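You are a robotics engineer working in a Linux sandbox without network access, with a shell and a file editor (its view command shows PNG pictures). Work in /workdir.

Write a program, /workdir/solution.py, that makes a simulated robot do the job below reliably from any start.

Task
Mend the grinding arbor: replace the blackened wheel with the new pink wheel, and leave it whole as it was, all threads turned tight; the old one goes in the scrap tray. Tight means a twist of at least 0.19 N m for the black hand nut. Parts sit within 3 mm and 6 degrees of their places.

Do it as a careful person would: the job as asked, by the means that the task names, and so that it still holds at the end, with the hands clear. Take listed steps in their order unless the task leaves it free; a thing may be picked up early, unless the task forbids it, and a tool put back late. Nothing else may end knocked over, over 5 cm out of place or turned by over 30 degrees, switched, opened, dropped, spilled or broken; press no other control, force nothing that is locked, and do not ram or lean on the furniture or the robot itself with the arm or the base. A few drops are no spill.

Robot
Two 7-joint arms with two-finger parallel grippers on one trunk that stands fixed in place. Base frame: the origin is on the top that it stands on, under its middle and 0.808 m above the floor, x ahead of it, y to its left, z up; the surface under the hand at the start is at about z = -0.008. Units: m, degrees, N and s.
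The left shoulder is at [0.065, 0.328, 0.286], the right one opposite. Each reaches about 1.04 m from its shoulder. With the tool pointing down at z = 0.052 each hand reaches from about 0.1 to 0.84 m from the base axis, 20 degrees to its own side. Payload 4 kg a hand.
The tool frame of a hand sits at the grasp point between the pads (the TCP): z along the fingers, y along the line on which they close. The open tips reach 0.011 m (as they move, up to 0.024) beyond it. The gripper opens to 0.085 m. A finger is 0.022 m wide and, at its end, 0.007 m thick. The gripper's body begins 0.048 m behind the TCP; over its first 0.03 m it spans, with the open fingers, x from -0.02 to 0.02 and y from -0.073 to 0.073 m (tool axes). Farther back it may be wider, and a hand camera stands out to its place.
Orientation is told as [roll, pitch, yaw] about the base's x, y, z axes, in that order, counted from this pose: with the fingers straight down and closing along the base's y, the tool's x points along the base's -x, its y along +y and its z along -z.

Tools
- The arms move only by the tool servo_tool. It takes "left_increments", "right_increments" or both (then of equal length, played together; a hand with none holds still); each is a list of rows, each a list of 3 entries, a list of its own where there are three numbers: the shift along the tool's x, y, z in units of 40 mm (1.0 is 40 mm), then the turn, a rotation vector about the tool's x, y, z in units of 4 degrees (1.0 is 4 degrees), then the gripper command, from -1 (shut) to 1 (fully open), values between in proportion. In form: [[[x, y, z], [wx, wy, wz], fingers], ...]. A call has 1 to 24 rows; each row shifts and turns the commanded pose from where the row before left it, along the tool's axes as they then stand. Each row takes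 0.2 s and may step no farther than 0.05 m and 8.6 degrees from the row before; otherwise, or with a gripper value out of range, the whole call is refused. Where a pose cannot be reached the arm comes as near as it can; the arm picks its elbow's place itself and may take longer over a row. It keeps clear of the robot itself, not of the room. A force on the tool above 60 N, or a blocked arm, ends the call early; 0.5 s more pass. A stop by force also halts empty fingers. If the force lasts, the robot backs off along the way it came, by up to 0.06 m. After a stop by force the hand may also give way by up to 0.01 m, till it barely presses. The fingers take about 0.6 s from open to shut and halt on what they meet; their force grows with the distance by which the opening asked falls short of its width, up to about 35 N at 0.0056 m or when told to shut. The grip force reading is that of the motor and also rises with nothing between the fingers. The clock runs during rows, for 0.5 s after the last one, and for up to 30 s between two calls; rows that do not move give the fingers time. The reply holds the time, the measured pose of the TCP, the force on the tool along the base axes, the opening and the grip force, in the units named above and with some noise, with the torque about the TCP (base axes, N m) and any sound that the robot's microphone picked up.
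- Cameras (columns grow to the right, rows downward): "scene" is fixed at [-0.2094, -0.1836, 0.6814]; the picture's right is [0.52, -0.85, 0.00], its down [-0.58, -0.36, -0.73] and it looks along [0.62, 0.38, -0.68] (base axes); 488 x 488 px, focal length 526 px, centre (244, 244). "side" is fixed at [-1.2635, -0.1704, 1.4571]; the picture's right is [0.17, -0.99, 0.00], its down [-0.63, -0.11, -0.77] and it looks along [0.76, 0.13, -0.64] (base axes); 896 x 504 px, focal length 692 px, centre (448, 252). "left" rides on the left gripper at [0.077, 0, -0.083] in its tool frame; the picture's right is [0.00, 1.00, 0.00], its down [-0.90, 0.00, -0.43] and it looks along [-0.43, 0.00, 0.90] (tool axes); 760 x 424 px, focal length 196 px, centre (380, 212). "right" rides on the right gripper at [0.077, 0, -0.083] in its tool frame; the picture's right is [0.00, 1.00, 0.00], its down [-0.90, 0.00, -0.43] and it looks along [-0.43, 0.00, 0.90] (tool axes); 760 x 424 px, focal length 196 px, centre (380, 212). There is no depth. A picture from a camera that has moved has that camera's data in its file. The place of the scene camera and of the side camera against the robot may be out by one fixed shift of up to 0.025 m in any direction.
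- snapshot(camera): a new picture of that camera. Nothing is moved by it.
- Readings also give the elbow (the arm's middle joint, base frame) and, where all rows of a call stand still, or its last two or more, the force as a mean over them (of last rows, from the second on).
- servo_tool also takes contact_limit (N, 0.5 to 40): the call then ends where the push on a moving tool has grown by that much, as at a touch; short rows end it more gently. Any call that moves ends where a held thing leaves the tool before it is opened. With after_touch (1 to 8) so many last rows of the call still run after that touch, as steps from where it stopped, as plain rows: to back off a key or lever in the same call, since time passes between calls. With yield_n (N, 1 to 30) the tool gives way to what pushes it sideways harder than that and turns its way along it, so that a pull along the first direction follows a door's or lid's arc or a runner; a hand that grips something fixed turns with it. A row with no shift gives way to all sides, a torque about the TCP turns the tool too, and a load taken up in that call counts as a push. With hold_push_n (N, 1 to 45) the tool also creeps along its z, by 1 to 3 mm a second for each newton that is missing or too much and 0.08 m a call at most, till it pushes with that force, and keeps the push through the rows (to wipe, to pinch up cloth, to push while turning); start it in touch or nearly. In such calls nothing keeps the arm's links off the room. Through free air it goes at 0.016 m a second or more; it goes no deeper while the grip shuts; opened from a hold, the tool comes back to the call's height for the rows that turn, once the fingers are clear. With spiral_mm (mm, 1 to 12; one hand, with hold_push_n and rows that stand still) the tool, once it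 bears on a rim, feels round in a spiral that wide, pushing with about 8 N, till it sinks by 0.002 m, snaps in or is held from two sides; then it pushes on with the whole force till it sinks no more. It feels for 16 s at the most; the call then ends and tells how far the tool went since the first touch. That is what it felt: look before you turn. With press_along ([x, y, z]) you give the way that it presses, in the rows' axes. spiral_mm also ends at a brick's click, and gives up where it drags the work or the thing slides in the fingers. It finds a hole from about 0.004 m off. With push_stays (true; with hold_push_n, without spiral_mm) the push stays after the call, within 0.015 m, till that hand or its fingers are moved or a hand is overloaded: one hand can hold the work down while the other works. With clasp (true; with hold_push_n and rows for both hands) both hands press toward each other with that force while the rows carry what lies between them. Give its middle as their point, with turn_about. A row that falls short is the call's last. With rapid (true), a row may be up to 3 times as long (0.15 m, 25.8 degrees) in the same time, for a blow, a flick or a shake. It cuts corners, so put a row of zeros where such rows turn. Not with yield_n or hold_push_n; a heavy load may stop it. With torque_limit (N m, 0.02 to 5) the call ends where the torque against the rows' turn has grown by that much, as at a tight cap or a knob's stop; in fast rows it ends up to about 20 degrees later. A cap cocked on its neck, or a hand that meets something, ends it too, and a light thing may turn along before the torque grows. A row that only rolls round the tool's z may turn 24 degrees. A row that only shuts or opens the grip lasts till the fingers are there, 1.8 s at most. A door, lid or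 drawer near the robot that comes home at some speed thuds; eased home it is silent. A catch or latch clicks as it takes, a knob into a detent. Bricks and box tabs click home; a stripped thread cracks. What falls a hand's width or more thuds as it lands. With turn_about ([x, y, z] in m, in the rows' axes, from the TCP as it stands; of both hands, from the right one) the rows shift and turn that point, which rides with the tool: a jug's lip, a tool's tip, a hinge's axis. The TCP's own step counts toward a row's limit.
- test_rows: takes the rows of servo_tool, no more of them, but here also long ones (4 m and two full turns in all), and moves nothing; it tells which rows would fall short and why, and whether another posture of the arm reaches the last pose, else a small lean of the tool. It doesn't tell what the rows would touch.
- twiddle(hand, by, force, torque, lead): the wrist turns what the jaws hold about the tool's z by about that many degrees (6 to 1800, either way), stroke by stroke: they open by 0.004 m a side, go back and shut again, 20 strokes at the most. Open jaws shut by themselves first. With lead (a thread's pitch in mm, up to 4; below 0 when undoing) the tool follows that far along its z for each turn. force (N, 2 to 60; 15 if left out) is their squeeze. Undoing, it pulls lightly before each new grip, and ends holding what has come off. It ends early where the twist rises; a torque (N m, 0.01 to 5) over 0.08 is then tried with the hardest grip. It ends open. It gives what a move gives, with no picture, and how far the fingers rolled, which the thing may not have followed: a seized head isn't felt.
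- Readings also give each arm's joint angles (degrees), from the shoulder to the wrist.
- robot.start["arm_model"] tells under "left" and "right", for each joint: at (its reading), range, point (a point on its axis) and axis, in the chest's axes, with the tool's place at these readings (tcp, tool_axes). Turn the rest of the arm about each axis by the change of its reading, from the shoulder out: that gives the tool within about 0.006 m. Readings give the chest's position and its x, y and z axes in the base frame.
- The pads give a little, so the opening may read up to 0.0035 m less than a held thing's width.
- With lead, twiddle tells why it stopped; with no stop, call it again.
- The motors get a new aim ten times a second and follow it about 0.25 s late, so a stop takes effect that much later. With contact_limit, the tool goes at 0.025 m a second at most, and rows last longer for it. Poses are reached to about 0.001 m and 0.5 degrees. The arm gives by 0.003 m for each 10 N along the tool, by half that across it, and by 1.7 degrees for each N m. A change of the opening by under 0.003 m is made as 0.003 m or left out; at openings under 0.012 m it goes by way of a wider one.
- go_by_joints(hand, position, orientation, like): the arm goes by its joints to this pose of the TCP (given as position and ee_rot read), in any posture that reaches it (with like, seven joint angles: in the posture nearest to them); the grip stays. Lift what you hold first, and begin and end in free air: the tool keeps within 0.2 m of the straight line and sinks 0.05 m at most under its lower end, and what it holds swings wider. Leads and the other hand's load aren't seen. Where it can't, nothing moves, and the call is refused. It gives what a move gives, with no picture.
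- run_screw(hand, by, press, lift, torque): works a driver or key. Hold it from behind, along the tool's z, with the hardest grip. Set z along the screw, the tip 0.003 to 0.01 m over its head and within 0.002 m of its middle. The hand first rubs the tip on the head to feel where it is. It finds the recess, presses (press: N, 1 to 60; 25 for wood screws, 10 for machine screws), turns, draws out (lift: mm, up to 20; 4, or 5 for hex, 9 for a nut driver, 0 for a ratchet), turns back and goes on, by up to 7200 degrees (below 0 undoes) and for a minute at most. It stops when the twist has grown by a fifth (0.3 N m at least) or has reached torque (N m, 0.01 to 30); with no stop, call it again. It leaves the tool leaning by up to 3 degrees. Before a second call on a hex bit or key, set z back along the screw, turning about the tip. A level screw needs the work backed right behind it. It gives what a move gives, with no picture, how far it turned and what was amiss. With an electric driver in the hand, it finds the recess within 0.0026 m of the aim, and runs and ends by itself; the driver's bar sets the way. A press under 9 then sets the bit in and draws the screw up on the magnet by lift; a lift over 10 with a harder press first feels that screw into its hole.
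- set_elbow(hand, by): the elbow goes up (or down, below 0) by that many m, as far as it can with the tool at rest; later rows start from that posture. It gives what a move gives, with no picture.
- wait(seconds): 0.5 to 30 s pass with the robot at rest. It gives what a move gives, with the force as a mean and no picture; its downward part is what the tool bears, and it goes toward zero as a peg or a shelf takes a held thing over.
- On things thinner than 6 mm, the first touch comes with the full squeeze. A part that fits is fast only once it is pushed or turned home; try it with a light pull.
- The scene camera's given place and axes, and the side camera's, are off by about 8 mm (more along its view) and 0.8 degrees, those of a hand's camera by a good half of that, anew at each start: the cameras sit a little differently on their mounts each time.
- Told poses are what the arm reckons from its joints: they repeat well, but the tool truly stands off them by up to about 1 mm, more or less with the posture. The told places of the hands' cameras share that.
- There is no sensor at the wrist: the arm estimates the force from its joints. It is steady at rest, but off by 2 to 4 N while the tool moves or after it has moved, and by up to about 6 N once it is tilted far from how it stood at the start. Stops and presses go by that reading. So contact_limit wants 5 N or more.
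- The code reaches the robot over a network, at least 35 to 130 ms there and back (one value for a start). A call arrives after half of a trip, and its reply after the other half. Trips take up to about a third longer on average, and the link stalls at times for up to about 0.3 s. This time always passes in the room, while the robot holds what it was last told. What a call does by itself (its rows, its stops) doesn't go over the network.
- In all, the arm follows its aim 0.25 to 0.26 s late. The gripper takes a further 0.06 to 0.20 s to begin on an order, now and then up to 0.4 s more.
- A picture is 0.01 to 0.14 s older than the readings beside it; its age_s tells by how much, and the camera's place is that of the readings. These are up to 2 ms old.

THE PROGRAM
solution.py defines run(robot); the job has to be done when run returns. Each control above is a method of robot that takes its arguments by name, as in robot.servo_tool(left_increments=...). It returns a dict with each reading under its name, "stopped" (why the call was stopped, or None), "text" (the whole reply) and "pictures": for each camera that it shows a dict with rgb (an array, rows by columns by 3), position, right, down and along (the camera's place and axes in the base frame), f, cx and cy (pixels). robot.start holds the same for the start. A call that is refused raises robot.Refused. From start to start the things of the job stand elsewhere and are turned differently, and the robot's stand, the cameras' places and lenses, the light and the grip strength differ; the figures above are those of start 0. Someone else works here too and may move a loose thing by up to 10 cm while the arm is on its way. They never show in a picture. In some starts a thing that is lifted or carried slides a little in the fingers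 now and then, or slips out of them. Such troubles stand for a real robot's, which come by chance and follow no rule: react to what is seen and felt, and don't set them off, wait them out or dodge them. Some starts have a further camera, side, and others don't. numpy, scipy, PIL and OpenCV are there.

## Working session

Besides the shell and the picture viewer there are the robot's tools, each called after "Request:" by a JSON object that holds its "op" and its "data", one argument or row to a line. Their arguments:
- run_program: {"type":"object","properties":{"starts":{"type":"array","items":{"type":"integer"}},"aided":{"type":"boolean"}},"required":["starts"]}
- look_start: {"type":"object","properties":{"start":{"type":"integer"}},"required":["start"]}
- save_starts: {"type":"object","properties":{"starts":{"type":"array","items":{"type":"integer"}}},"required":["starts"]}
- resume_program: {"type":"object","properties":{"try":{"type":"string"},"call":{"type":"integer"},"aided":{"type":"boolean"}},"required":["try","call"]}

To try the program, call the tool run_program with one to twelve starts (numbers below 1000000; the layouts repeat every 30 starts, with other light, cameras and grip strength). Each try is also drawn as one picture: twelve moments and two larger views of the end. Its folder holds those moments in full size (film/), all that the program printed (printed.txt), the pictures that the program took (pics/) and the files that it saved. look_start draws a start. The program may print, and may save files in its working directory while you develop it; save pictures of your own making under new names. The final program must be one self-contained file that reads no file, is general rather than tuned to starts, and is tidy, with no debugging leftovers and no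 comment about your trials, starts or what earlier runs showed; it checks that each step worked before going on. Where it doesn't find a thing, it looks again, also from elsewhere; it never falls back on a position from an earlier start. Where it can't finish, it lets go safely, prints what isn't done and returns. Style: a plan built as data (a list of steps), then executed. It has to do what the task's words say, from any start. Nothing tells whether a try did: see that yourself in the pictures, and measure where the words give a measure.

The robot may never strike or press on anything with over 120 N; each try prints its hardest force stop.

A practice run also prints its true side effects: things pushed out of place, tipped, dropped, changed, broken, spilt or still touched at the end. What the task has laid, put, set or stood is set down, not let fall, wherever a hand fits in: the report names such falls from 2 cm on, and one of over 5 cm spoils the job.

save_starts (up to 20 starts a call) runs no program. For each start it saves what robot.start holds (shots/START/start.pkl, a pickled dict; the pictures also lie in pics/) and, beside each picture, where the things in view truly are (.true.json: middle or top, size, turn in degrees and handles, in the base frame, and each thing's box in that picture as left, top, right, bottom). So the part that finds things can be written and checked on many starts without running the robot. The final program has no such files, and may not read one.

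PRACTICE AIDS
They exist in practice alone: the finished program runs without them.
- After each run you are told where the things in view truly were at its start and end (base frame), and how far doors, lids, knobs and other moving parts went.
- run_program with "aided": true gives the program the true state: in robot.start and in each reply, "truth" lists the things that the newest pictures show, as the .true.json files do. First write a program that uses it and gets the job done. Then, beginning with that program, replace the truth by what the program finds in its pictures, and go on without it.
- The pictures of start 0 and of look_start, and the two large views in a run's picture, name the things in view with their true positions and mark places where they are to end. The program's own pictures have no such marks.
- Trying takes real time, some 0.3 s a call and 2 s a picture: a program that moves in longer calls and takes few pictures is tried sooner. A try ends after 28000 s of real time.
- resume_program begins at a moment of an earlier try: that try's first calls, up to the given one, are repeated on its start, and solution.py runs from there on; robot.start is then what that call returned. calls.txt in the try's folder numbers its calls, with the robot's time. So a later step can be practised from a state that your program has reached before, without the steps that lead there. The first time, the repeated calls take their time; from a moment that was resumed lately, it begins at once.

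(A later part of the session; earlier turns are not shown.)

```bash
cd /workdir && ls && cat src/00_head.py
```

```text
dev
pics
runs
shots
solution.py
src
start0
tools_dump.py
"""Mend the grinding arbor: swap the blackened wheel for the pink one.

The stack is taken off the spindle from the top down and laid out on the table,
the blackened wheel goes into the scrap tray, and the stack is built up again on
the pink wheel.  PLAN, at the end of the file, lists the steps; Job carries them out.

Lengths are in m and angles in degrees; places are in the robot's base frame.
"""

from collections import namedtuple
from itertools import product

import cv2
import numpy as np
from scipy import ndimage
from scipy.optimize import least_squares
from scipy.spatial.transform import Rotation

# ---------------------------------------------------------------------------
# The things of the job
# ---------------------------------------------------------------------------

# Every part is a ring.  "seat" is the height of its underside over the table
# when it sits on the spindle.  Colours are relative to the table's; "label" is
# the colour of a wheel's paper label.
Part = namedtuple("Part", "name radius bore height seat colour label")

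CREAM = (1.25, 1.2, 1.13)
NUT = Part("black hand nut", 0.0177, 0.007, 0.016, 0.1005, (0.28, 0.28, 0.31), None)
FLANGE = Part("steel flange", 0.021, 0.009, 0.012, 0.088, (1.05, 1.03, 1.08), None)
GREEN = Part("thin green wheel", 0.028, 0.0095, 0.012, 0.076, (0.58, 0.93, 0.76), CREAM)
SPACER = Part("brass spacer", 0.018, 0.009, 0.014, 0.062, (1.05, 0.76, 0.25), None)
WORN = Part("blackened wheel", 0.028, 0.0095, 0.020, 0.042, (0.5, 0.38, 0.42), (0.6, 0.55, 0.5))
PINK = Part("pink wheel", 0.028, 0.0095, 0.020, 0.042, (1.28, 0.78, 0.88), CREAM)
BLUE = Part("coarse blue wheel", 0.028, 0.0095, 0.016, None, (0.58, 0.8, 1.2), CREAM)

LABEL_RADIUS = 0.020
SPINDLE_TOP = 0.113
THREAD_PITCH = 0.00175
THREAD_LENGTH = 0.0105
PLATE_HALF = 0.045          # the arbor's square foot
PLATE_REACH = 0.070         # the same with its lugs
PLATE_HEIGHT = 0.012
PLATE_COLOUR = (0.5, 0.58, 0.62)
TRAY_SIZE = np.array([0.13, 0.11, 0.03])
TRAY_FLOOR = 0.004

UP = np.array([0.0, 0.0, 1.0])

# A part in space: its middle and the direction of its axis.
Ring = namedtuple("Ring", "part centre axis", defaults=[UP])


class Failure(Exception):
    """A step cannot be done."""


class Slipped(Exception):
    """The part is no longer properly in the fingers."""


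def unit(vector):
    return vector / np.linalg.norm(vector, axis=-1, keepdims=True)


def wrap(angle):
    return (angle + 180.0) % 360.0 - 180.0


def bearing(vector):
    return np.degrees(np.arctan2(vector[1], vector[0]))


def toward(angle):
    return np.array([np.cos(np.radians(angle)), np.sin(np.radians(angle)), 0.0])


def at_height(place, z):
    return np.array([place[0], place[1], z])


def apart(a, b):
    """Distance as seen from above."""
    return np.linalg.norm(np.asarray(a)[..., :2] - np.asarray(b)[..., :2], axis=-1)


def level_grid(centre, reach, step, z):
    """Points of a level square around centre; the first index runs along x."""
    offsets = np.arange(-reach, reach + step / 2, step)
    x, y = np.meshgrid(centre[0] + offsets, centre[1] + offsets, indexing="ij")
    return np.stack([x, y, np.full_like(x, z)], axis=-1)


def stacked(parts, foot):
    """The rings of parts that sit on the spindle whose foot is given."""
    return [Ring(part, foot + UP * (part.seat + part.height / 2)) for part in parts]
```

```bash
cd /workdir && cat src/10_vision.py src/20_fit.py
```

```text
# ---------------------------------------------------------------------------
# Pictures
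# ---------------------------------------------------------------------------

def shades(rgb):
    """Brightness and two colour differences, weighted for comparing patches."""
    red, green, blue = np.moveaxis(np.asarray(rgb, np.float32), -1, 0)
    return np.stack([(red + green + blue) / 3, 1.3 * (red - green),
                     1.3 * (blue - (red + green) / 2)], axis=-1)


class View:
    """A picture with its camera's place, in colours relative to the table's.

    mount corrects the camera's place: a shift and a rotation vector (radians),
    both in the camera's axes.
    """

    def __init__(self, picture, mount=np.zeros(6)):
        self.told_eye = np.asarray(picture["position"], float)
        self.told_axes = np.column_stack([picture[k] for k in ("right", "down", "along")])
        self.focal = picture["f"]
        self.middle = np.array([picture["cx"], picture["cy"]]) - 0.5
        self.rgb = np.asarray(picture["rgb"], np.float32)
        self.size = np.array(self.rgb.shape[1::-1])
        self.remount(mount)
        self.rgb = self.rgb / self._table_colour()
        self.shades = shades(self.rgb)

    def remount(self, mount):
        self.eye = self.told_eye + self.told_axes @ mount[:3]
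        self.axes = self.told_axes @ Rotation.from_rotvec(mount[3:]).as_matrix()

    def _table_colour(self):
        """The usual colour of the brighter half of the table near the camera's aim."""
        aim = self.ground(self.middle - [0, 0.15 * self.size[1]], 0.0)
        if self.eye[2] > 0.58:
            aim = np.array([0.4, 0.0, 0.0])
        reach = min(0.25, self.eye[2])
        points = level_grid(aim, reach, reach / 25, 0.0).reshape(-1, 3)
        colours = self.sample(self.rgb, points[self.shows(points)])
        if len(colours) < 50:
            colours = self.rgb[::8, ::8].reshape(-1, 3)
        light = colours.sum(axis=1)
        usual = (light >= np.percentile(light, 40)) & (light <= np.percentile(light, 80))
        return np.maximum(np.median(colours[usual], axis=0), 1.0)

    def project(self, points):
        local = (np.asarray(points) - self.eye) @ self.axes
        return local[..., :2] / np.maximum(local[..., 2:], 1e-3) * self.focal + self.middle

    def shows(self, points, margin=1):
        pixels = self.project(points)
        return np.all((pixels >= margin) & (pixels <= self.size - 1 - margin), axis=-1)

    def rays(self, pixels):
        flat = (np.asarray(pixels) - self.middle) / self.focal
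        return np.concatenate([flat, np.ones_like(flat[..., :1])], axis=-1) @ self.axes.T

    def ground(self, pixels, z):
        """Where the rays of these pixels meet the level z."""
        rays = self.rays(pixels)
        return self.eye + rays * (z - self.eye[2]) / np.minimum(rays[..., 2:], -1e-3)

    def scale(self, point):
        """Pixels per metre at this point."""
        return self.focal / max((point - self.eye) @ self.axes[:, 2], 0.02)

    def sample(self, image, points):
        return read_pixels(image, self.project(points))


def read_pixels(image, pixels):
    """Interpolated values of an image at (column, row) places."""
    where = [pixels[..., 1], pixels[..., 0]]
    if image.ndim == 2:
        return ndimage.map_coordinates(image, where, order=1, mode="nearest")
    return np.stack([read_pixels(image[..., k], pixels) for k in range(image.shape[2])], axis=-1)


# ---------------------------------------------------------------------------
# Finding rings: paint what they should look like, and match that
# ---------------------------------------------------------------------------

MISS, THROUGH, BORE, SIDE, FACE, LABEL = range(6)


def cast(ring, eye, rays):
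    """What each ray from eye meets of a ring."""
    part, origin = ring.part, eye - ring.centre
    axis = ring.axis if origin @ ring.axis > 0 else -ring.axis
    fall = np.minimum(rays @ axis, -1e-6)[..., None]

    def crossing(level):
        return origin + rays * (level - origin @ axis) / fall - level * axis

    upper, lower = crossing(part.height / 2), crossing(-part.height / 2)
    way = lower - upper
    share = np.clip(-np.sum(upper * way, -1) / (np.sum(way * way, -1) + 1e-12), 0, 1)
    nearest = np.linalg.norm(upper + share[..., None] * way, axis=-1)
    enters, leaves = np.linalg.norm(upper, axis=-1), np.linalg.norm(lower, axis=-1)
    return np.select(
        [(enters < part.bore) & (leaves < part.bore), enters < part.bore,
         (enters < LABEL_RADIUS) & (part.label is not None), enters < part.radius,
         nearest < part.radius],
        [THROUGH, BORE, LABEL, FACE, SIDE], MISS)


def paint(view, rings, pixels):
    """The expected shades of these pixels; rings are listed from the lowest up."""
    rays = view.rays(pixels)
    image = np.full(rays.shape, 0.92, np.float32)
    for ring in rings:
        colour = np.array(ring.part.colour)
        palette = np.array([colour, [0.25] * 3, 0.45 * colour, 0.8 * colour, colour,
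                            ring.part.label or colour])
        met = cast(ring, view.eye, rays)
        image[met != MISS] = palette[met[met != MISS]]
    return cv2.GaussianBlur(shades(image), (0, 0), 0.9)


def match(view, rings, slack):
    """How well the picture shows these rings within slack of their place.

    Returns the likeness (1 at best) and the level shift that gives it.
    """
    top = rings[-1].centre
    turn = np.linspace(0, 360, 12, endpoint=False)
    around = np.array([toward(angle) for angle in turn])
    hull = np.concatenate([
        ring.centre + around * (ring.part.radius + 0.008) + side * UP * half_height(ring)
        for ring in rings for side in (-1, 1)])
    corners = view.project(hull)
    low = np.maximum(np.floor(corners.min(axis=0)), 0).astype(int)
    high = np.minimum(np.ceil(corners.max(axis=0)) + 1, view.size).astype(int)
    if not view.shows(top) or np.any(high - low < 6) or np.any(high - low > 260):
        return 0.0, np.zeros(3)
    pixels = np.stack(np.meshgrid(np.arange(low[0], high[0]), np.arange(low[1], high[1])), -1)
    pattern = paint(view, rings, pixels)
    play = int(np.ceil(slack * view.scale(top)))
    first, last = np.maximum(low - play, 0), np.minimum(high + play, view.size)
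    window = view.shades[first[1]:last[1], first[0]:last[0]]
    _, likeness, _, (x, y) = cv2.minMaxLoc(cv2.matchTemplate(window, pattern, cv2.TM_CCOEFF_NORMED))
    seen = window[y:y + pattern.shape[0], x:x + pattern.shape[1]]
    contrast = np.sqrt(seen.var(axis=(0, 1)).sum() / (pattern.var(axis=(0, 1)).sum() + 1e-9))
    shift = view.ground(view.project(top) + first + (x, y) - low, top[2]) - top
    return likeness * min(1.0, contrast / 0.5, 2.5 / (contrast + 1e-9)), shift


def half_height(ring):
    """How far a ring reaches above and below its middle."""
    upright = abs(ring.axis[2])
    return ring.part.height / 2 * upright + ring.part.radius * np.sqrt(max(0.0, 1 - upright ** 2))


def colour_spots(view, part, centre, reach, z, count):
    """Places at the level z where the picture has a blob of the part's colour."""
    step = 0.003
    grid = level_grid(centre, reach, step, z)
    seen = view.sample(view.shades, grid)
    colour, size = (((0.3,) * 3, part.bore) if part is FLANGE else (part.colour, part.radius))
    alike = np.exp(-np.sum(((seen - shades(colour)) / [0.4, 0.25, 0.25]) ** 2, axis=-1))
    alike *= view.shows(grid)
    blob = (ndimage.gaussian_filter(alike, 0.75 * size / step)
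            - ndimage.gaussian_filter(alike, 1.6 * size / step))
    peaks = (blob == ndimage.maximum_filter(blob, 9)) & (blob > 0.003)
    return grid[peaks][np.argsort(-blob[peaks])[:count]]


def sightings(views, part, build, z, centre, reach, count=6):
    """Likely places of a thing as (likeness in each view, place), the best first.

    part gives the colour to look for, at the level z; build(place) gives the
    rings that the thing consists of.
    """
    groups = []
    for number, view in enumerate(views):
        for spot in colour_spots(view, part, centre, reach, z, count):
            spot = spot + match(view, build(spot), 0.025)[1]
            likeness, shift = match(view, build(spot), 0.004)
            if likeness < 0.5:
                continue
            place = spot + shift
            group = next((g for g in groups if apart(g[0][2], place) < 0.052), None)
            if group is None:
                groups.append([(number, likeness, place)])
            elif all(entry[0] != number for entry in group):
                group.append((number, likeness, place))
    found = []
    for group in groups:
        numbers, likeness, places = zip(*group)
        weights = [1 / np.sum((views[n].eye - p) ** 2) ** 2 for n, p in zip(numbers, places)]
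        found.append((np.array(likeness), np.average(places, axis=0, weights=weights)))
    return sorted(found, key=lambda entry: -np.sum((entry[0] - 0.5) ** 2))


# ---------------------------------------------------------------------------
# Measuring rings: fit their outlines to the edges in the pictures
# ---------------------------------------------------------------------------

def outline(view, rings):
    """Visible points on the rings' edges, and the way outward at each in the picture."""
    points, normals = [], []
    for number, (part, centre, axis) in enumerate(rings):
        across = unit(np.cross(axis, view.axes[:, 1]))
        turn = np.linspace(0, 2 * np.pi, 64, endpoint=False)[:, None]
        out = across * np.cos(turn) + np.cross(axis, across) * np.sin(turn)
        face = axis * part.height / 2 * np.sign((view.eye - centre) @ axis)
        near = out @ (view.eye - centre) > part.radius
        edges = [centre + out * part.radius + np.where(near[:, None], -face, face)]
        if part.label is not None:
            edges.append(centre + face + out * LABEL_RADIUS)
        elif part is FLANGE and len(rings) == 1:
            edges.append(centre + face + out * part.bore)
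        for edge in edges:
            along = unit(view.project(edge + 1e-4 * np.cross(axis, out)) - view.project(edge))
            visible = view.shows(edge, 5)
            for upper in rings[number + 1:]:
                wider = upper._replace(part=upper.part._replace(radius=upper.part.radius + 0.0015))
                visible &= cast(wider, view.eye, edge - view.eye) == MISS
            points.append(edge[visible])
            normals.append(np.column_stack([along[:, 1], -along[:, 0]])[visible])
    return np.concatenate(points), np.concatenate(normals)


def find_edges(view, points, normals, search):
    """The strongest edge within search pixels of each point: its pixel and a weight."""
    steps = np.arange(-search - 0.5, search + 0.51, 0.25)
    start = view.project(points)
    line = start[:, None] + steps[None, :, None] * normals[:, None]
    half = 0.75 * normals[:, None]
    slope = np.linalg.norm(read_pixels(view.shades, line + half)
                           - read_pixels(view.shades, line - half), axis=-1)
    slope = ndimage.gaussian_filter1d(slope, 1.0, axis=1, mode="nearest")
    before, here, after = slope[:, :-2], slope[:, 1:-1], slope[:, 2:]
    merit = here * (here >= before) * (here > after) * np.exp(-0.5 * (steps[1:-1] / search) ** 2)
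    best = (np.arange(len(points)), merit.argmax(axis=1))
    bend = np.minimum(before[best] - 2 * here[best] + after[best], -1e-9)
    offset = steps[1:-1][best[1]] + np.clip(0.125 * (before[best] - after[best]) / bend, -0.25, 0.25)
    weight = np.clip((here[best] - 0.03) / 0.09, 0, 1) * (merit[best] > 0)
    return start + offset[:, None] * normals, weight


def fit_outline(views, rings, moved, spread, search=3.0):
    """Fit unknowns that move the rings, or the cameras, to the edges in the views.

    moved(unknowns) returns the rotation and the shift to apply to the rings;
    spread is how large each unknown is expected to be.  Returns the unknowns and
    the share of the outline that then lies on an edge.
    """
    unknowns = np.zeros(len(spread))
    for reach in (search, search, 2.0, 1.5):
        turn, shift = moved(unknowns)
        placed = [Ring(r.part, turn @ r.centre + shift, turn @ r.axis) for r in rings]
        edges = []
        for view in views:
            points, normals = outline(view, placed)
            edges.append((view, (points - shift) @ turn, normals,
                          *find_edges(view, points, normals, reach)))
        weights = np.concatenate([entry[4] for entry in edges])

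        def misses(values):
            turn, shift = moved(values)
            return np.concatenate([
                np.sum((view.project(points @ turn.T + shift) - pixels) * normals, axis=1)
                for view, points, normals, pixels, _ in edges])

        def cost(values):
            miss = misses(values)
            eased = np.sign(miss) * np.sqrt(np.log1p((miss / 0.6) ** 2))
            return np.concatenate([eased * weights, values / spread])

        unknowns = least_squares(cost, unknowns, x_scale=spread, max_nfev=12).x
    on_edge = (np.abs(misses(unknowns)) < 0.7) & (weights > 0.1)
    return unknowns, on_edge.sum() / max(len(on_edge), 1)


def measure(views, rings, spread=(0.005, 0.005, 0.001), search=3.0):
    """By how much the rings stand off their supposed place, and the fit's quality."""
    return fit_outline(views, rings, lambda shift: (np.eye(3), shift), np.array(spread), search)


def calibrate(views, rings):
    """Find a hand camera's true mount from views of the same rings from all round.

    The rings' height must be right.  Returns the mount, the rings' level shift
    and the fit's quality.
    """
    spread = np.array([0.004] * 3 + [0.008] * 3 + [0.02] * 2)
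    top = rings[-1].centre
    pixels = [view.project(top + match(view, rings, 0.015)[1]) for view in views]

    def moved(values):
        for view in views:
            view.remount(values[:6])
        return np.eye(3), np.append(values[6:], 0.0)

    def rough_cost(values):
        place = top + moved(values)[1]
        return np.concatenate([view.project(place) - seen for view, seen in zip(views, pixels)]
                              + [values / spread])

    rough = least_squares(rough_cost, np.zeros(8), x_scale=spread, loss="soft_l1").x
    fine, quality = fit_outline(views, rings, lambda values: moved(rough + values), spread, 2.5)
    return (rough + fine)[:6], moved(rough + fine)[1], quality


# ---------------------------------------------------------------------------
# Finding the tray, the leaflet and bare table
# ---------------------------------------------------------------------------

# The leaflet leans back from its foot line.  Its dark figures, by which it is
# recognised, are given as (across, up, width, height, darkness).
LEAFLET_WIDTH, LEAFLET_LENGTH, LEAFLET_DEPTH, LEAFLET_SLOPE = 0.42, 0.305, 0.193, 60.0
LEAFLET_FIGURES = [
    (-0.079, 0.291, 0.237, 0.022, 0.4), (-0.152, 0.181, 0.080, 0.030, 0.7),
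    (-0.050, 0.220, 0.038, 0.026, 0.35), (-0.049, 0.168, 0.080, 0.030, 0.25),
    (0.050, 0.210, 0.038, 0.028, 0.6), (0.050, 0.158, 0.060, 0.030, 0.2),
    (0.152, 0.228, 0.032, 0.020, 0.5), (0.152, 0.166, 0.075, 0.030, 0.25),
    (-0.153, 0.076, 0.046, 0.027, 0.3), (-0.050, 0.078, 0.034, 0.024, 0.8),
    (0.050, 0.089, 0.034, 0.060, 0.55), (0.051, 0.045, 0.080, 0.030, 0.7),
    (0.152, 0.067, 0.062, 0.060, 0.7), (-0.015, 0.127, 0.020, 0.014, 0.8)]

# A thing on the table: a point at table level and the direction of its length.
Placement = namedtuple("Placement", "place yaw")


def past_gripper(pixels):
    """Which pixels of a hand camera cannot show its own gripper."""
    below = pixels[..., 1] - 222
    return (below < 0) | (np.abs(pixels[..., 0] - 380) > 85 + 1.6 * below)


def is_hand_view(view):
    return view.focal < 300


def find_leaflet(views, near, table):
    """The middle of the leaflet's foot line, or None; it faces the place near."""
    step = 0.01
    across, up = np.arange(-0.7, 0.701, step), np.arange(0.01, 0.301, step)
    u, v = np.meshgrid(np.arange(-0.2, 0.201, step), up)
    pattern = sum(dark * np.clip((wide / 2 - abs(u - x)) / step + 0.5, 0, 1)
                  * np.clip((high / 2 - abs(v - y)) / step + 0.5, 0, 1)
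                  for x, y, wide, high, dark in LEAFLET_FIGURES)
    pattern = ndimage.gaussian_filter(pattern, 0.7).astype(np.float32)
    inks = []
    for view in views:
        light = view.shades[..., 0]
        paper = cv2.morphologyEx(light, cv2.MORPH_CLOSE, np.ones((55, 55), np.uint8))
        ink = 1 - light / np.maximum(paper, 0.2)
        if is_hand_view(view):
            ink[~past_gripper(np.moveaxis(np.indices(ink.shape)[::-1], 0, -1))] = 0.15
        inks.append(cv2.GaussianBlur(ink, (0, 0), 3.0))
    gaps, slope = np.arange(0.04, 0.5, 0.0125), np.radians(LEAFLET_SLOPE)
    best, found = 0.3, None
    for yaw in range(0, 360, 5):
        side, back = toward(yaw), toward(yaw + 90)
        points = (at_height(near, table) + gaps[:, None, None, None] * back
                  + up[:, None, None] * (back * np.cos(slope) + UP * np.sin(slope))
                  + across[:, None] * side).reshape(-1, len(across), 3)
        merit = 0
        for view, ink in zip(views, inks):
            strips = cv2.remap(ink, view.project(points).astype(np.float32), None,
                               cv2.INTER_LINEAR, borderValue=0.15)
            likeness = cv2.matchTemplate(strips, pattern, cv2.TM_CCOEFF_NORMED)[::len(up)]
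            merit = merit + np.clip(likeness, 0, 0.99) ** 3 * (likeness < 0.99)
        gap, column = np.unravel_index(np.argmax(merit), merit.shape)
        if merit[gap, column] > best:
            best = merit[gap, column]
            offset = gaps[gap] * back + across[column + pattern.shape[1] // 2] * side
            found = Placement(at_height(near, table) + offset, yaw)
    return found


def tray_corners(tray):
    """Points that span the tray, with its corners cut."""
    length, width = toward(tray.yaw), toward(tray.yaw + 90)
    return np.array([tray.place + a * (TRAY_SIZE[0] / 2 - cut) * length
                     + b * (TRAY_SIZE[1] / 2 - 0.005 + cut) * width + z * UP
                     for a, b, cut, z in product((-1, 1), (-1, 1), (0, 0.005), (0, TRAY_SIZE[2]))])


def find_tray(view, table):
    """The red tray in one view as (share of its outline that was seen, placement)."""
    red, green, blue = np.moveaxis(cv2.GaussianBlur(view.rgb, (0, 0), 0.7), -1, 0)
    mask = (red > 1.75 * np.maximum(green, blue)) & (red > 0.25)
    best = (0.0, None)
    for contour in cv2.findContours(mask.astype(np.uint8), cv2.RETR_EXTERNAL, cv2.CHAIN_APPROX_NONE)[0]:
        pixels = contour[::max(1, len(contour) // 70), 0].astype(float)
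        flat = view.ground(pixels, table + TRAY_SIZE[2] / 2)[:, :2].astype(np.float32)
        middle, sides, angle = cv2.minAreaRect(flat * 1000)
        if not (50 < min(sides) and 100 < max(sides) < 230):
            continue

        def shape(values):
            corners = view.project(tray_corners(Placement(at_height(values, table), values[2])))
            return corners[cv2.convexHull(corners.astype(np.float32), returnPoints=False)[:, 0]]

        def misses(values):
            corners = shape(values)
            along = unit(np.roll(corners, -1, axis=0) - corners)
            outward = np.column_stack([along[:, 1], -along[:, 0]])
            beyond = np.sum((pixels[:, None] - corners) * outward, axis=-1).max(axis=1)
            return beyond / view.scale(at_height(values, table))

        for yaw in (angle, angle + 90):
            fit = least_squares(misses, [middle[0] / 1000, middle[1] / 1000, yaw],
                                x_scale=[0.01, 0.01, 10], loss="cauchy", f_scale=0.004)
            seen = cv2.arcLength(pixels.astype(np.float32), True) * np.mean(np.exp(-(fit.fun / 0.005) ** 2))
            share = seen / max(cv2.arcLength(shape(fit.x).astype(np.float32), True),
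                               cv2.arcLength(pixels.astype(np.float32), True))
            if share > best[0]:
                best = (share, Placement(at_height(fit.x, table), fit.x[2]))
    return best


def bare_table(view, grid):
    """Which points of a level grid a hand camera shows as plain table."""
    smooth = cv2.GaussianBlur(view.shades, (0, 0), 1.2)
    light = np.maximum(smooth[..., 0], 0.05)
    steep = np.linalg.norm(np.gradient(np.log(light)), axis=0)
    plain = (np.linalg.norm(smooth[..., 1:], axis=-1) < 0.14 * light) & (light > 0.5) & (steep < 0.045)
    pixels = view.project(grid)
    return (read_pixels(plain.astype(np.float32), pixels) > 0.9) & view.shows(grid, 3) & past_gripper(pixels)
```

```bash
cd /workdir && cat dev/lib1.py dev/data.py dev/t_coarse.py dev/t_cal.py; ls dev runs; cat tools_dump.py
```

```text
import numpy as np, pickle, time
from scipy.spatial.transform import Rotation as Rot
np.set_printoptions(suppress=True,linewidth=200)
R0=np.diag([-1.,1,-1])
def wrap(a): return (a+180)%360-180
def frame(heading,lean=0):
    return Rot.from_euler('ZY',[heading,-lean],degrees=True).as_matrix()@np.diag([1.,-1,-1])
def angles(R):
    h=np.degrees(np.arctan2(R[0,1],-R[1,1])); return h,np.degrees(np.arctan2(R[2,0],-R[2,2]))
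def tip(w): return 0.0105+np.sqrt(0.05715**2-(w/2-0.0049)**2)-0.043
class Arm:
    def __init__(s,robot,side):
        s.r=robot; s.side=side; s.last=robot.start; s.grip=1.0; s.sign=1 if side=='right' else -1
        s.S=np.array([0.06,-0.33*s.sign,0.286]); s.verbose=False
    def get(s,k): return np.array(s.last[f'{s.side}_{k}'])
    @property
    def p(s): return s.get('position')
    @property
    def R(s): return Rot.from_euler('xyz',s.get('ee_rot'),degrees=True).as_matrix()@R0
    def az(s,p,R):
        w=p-0.31*R[:,2]-s.S; return np.degrees(np.arctan2(w[1],w[0]))
    def rows(s,p,h,l,step=0.04,turn=7.5):
        p0,Rc=s.p,s.R; h0,l0=angles(Rc)
        if h is None: h=h0
        j=s.sign*s.get('joint angles')[6]; a0=s.az(p0,Rc); a1=s.az(p,frame(h,l))
        t0=j+wrap(h0-a0-j); dh=wrap(a1-a0)+wrap(h-a1)-t0
        n=max(1,int(np.ceil(max(np.linalg.norm(p-p0)/step,np.hypot(dh,l-l0)/turn))))
        out=[]
        for i in range(1,n+1):
            Rn=frame(h0+dh*i/n,l0+(l-l0)*i/n)
            out.append([list(Rc.T@(p-p0)/n/0.04),list(Rot.from_matrix(Rc.T@Rn).as_rotvec(degrees=True)/4),s.grip]); Rc=Rn
        return out
    def servo(s,rows,**k):
        t=time.time()
        s.last=s.r.servo_tool(**{f'{s.side}_increments':rows},**k)
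        if s.verbose or s.last['stopped'] or 'out of reach' in s.last['text']: s.show(f'servo {len(rows)} {time.time()-t:.1f}s')
        return s.last
    def show(s,tag):
        print(tag,'t',s.last['clock'],'p',s.p,'r',s.get('ee_rot'),'F',s.get('wrist_force'),'Tz',s.get('wrist_torque')[2],'w',s.get('gripper_width'),'q',s.get('joint angles').round().astype(int))
        extra=[l[:150] for l in s.last['text'].split('\n') if not l.startswith(('left_','right_','chest','clock','stops so')) and 'joints allow' not in l and 'changed by as much' not in l]
        if extra: print('    ',extra)
    def move(s,p,h=None,l=0,step=0.04,**k):
        rows=s.rows(np.array(p,float),h,l,step)
        for i in range(0,len(rows),24):
            s.servo(rows[i:i+24],**k)
            if s.last['stopped']: return
            if 'out of reach' in s.last['text']: raise RuntimeError('short')
    def jaw(s,w):
        s.grip=float(np.clip(w/0.085*2-1,-1,1)); s.servo([[[0,0,0],[0,0,0],s.grip]])
    def wait(s):
        s.last=s.r.wait(seconds=0.5)
    def home(s,p,h):
        p=np.array(p); a=s.az(p,frame(h))
        s.last=s.r.go_by_joints(hand=s.side,position=list(p),orientation=[0,0,float(wrap(h-180))],like=[float(s.sign*a),5,0,90,0,85,float(s.sign*wrap(h-a))]); s.show('home')
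    def snap(s,name,cam=None):
        s.wait()
        r=s.r.snapshot(camera=cam or s.side)
        pic=dict(r['pictures'][cam or s.side])
        pickle.dump(dict(pic=pic,p=s.p,R=s.R,w=s.get('gripper_width'),truth=r.get('truth')),open(name+'.pkl','wb'))
        return r
def truth(robot):
    return {t['name']:t for t in robot.start['truth']}
def tr(r,n): print('   TRUTH',n,[(t['centre'],t['tilt'],t['yaw']) for t in r['truth'] if n in t['name']])
import json,pickle,glob,numpy as np
def load(s):
    st=pickle.load(open(f'/workdir/shots/{s}/start.pkl','rb'))
    T={}
    for f in glob.glob(f'/workdir/shots/{s}/pics/*.true.json'):
        for t in json.load(open(f))['things']: T[t['name']]=t
    return st,T
import sys,time; sys.path.insert(0,'/workdir/dev')
from data import *
for f in ['00_head','10_vision']: exec(open(f'/workdir/src/{f}.py').read())
np.set_printoptions(suppress=True,linewidth=200,precision=2)
PLATE=Part('plate',0.051,0,0.012,0,PLATE_COLOUR,None)
for s in range(16,40):
    st,T=load(s); V=[View(p) for p in st['pictures'].values()]; t=time.time()
    out=[]
    for name,part,build,z in [('black hand nut',GREEN,lambda p: stacked([PLATE,WORN,GREEN,FLANGE,NUT],at_height(p,-0.005)),0.08),('pink wheel',PINK,lambda p:[Ring(PINK,p)],0.005),('coarse blue wheel',BLUE,lambda p:[Ring(BLUE,p)],0.003)]:
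        f=sightings(V,part,build,z,(0.52,0.05),0.6)
        if not f: out.append('NONE'); continue
        e=apart(f[0][1],T[name]['centre'])*1000 if name in T else -1
        out.append(f'{e:3.0f} {(f[0][0]*100).astype(int)} {(f[1][0]*100).astype(int) if len(f)>1 else ""}')
    print(s,' | '.join(out))
print(time.time()-t)
import sys,time,pickle; sys.path.insert(0,'/workdir/dev')
for f in ['00_head','10_vision','20_fit']: exec(open(f'/workdir/src/{f}.py').read())
np.set_printoptions(suppress=True,linewidth=200,precision=2)
for r in ['006_start0','010_start1','010_start2','010_start12']:
    D=[pickle.load(open(f'/workdir/runs/{r}/cal{i}.pkl','rb')) for i in range(6)]
    c=np.array([t['centre'] for t in D[1]['truth'] if 'green' in t['name']][0])-[0,0,0.082]
    V=[View(d['pic']) for d in D]; t=time.time()
    m,sh,q=calibrate(V,stacked([GREEN,FLANGE,NUT],c+[0.004,-0.003,0])); c2=c+sh+[0.004,-0.003,0]
    print(r,m[:3]*1000,np.degrees(m[3:]),(c2-c)*1000,round(q,2),round(time.time()-t,1))
    print('   ',*[measure([v],stacked([GREEN,FLANGE,NUT],c2),(0.005,0.005,1e-5))[0][:2]*1000 for v in V])
    print('   z',np.array([measure([v],stacked([GREEN,FLANGE,NUT],c2),(0.005,0.005,0.005))[0][2]*1000 for v in V]))
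dev:
data.py
lib0.py
lib1.py
t_cal.py
t_coarse.py
t_leaf.py

runs:
003_start0
004_start0
005_start0
006_start0
007_start0
008_start0
009_start0
010_start1
010_start12
010_start2
import json,pickle,sys,glob
import numpy as np
for s in sorted(int(p.split('/')[1]) for p in glob.glob('shots/*')):
    st=pickle.load(open(f'shots/{s}/start.pkl','rb'))
    T={}
    for f in glob.glob(f'shots/{s}/pics/*.true.json'):
        for t in json.load(open(f))['things']:
            T[t['name']]=t
    def g(n):
        if n not in T: return '-'
        t=T[n]; c=t.get('centre',t.get('top'))
        return f"({c[0]:.2f},{c[1]:.2f})"
    known={'black hand nut','blackened wheel','coarse blue wheel','leaflet','pink wheel','scrap','scrap tray','steel flange','thin green wheel','wide brass spacer'}
    print(s,len(st['pictures']),'arb',g('black hand nut'),T['black hand nut']['yaw'],T['black hand nut']['foot_top_z'],'pink',g('pink wheel'),'blue',g('coarse blue wheel'),'tray',g('scrap'),'leaf',g('leaflet'),T.get('leaflet',{}).get('yaw'),set(T)-known,np.round(st['pictures']['scene']['position'],2), round(st['pictures']['left']['f']))
```

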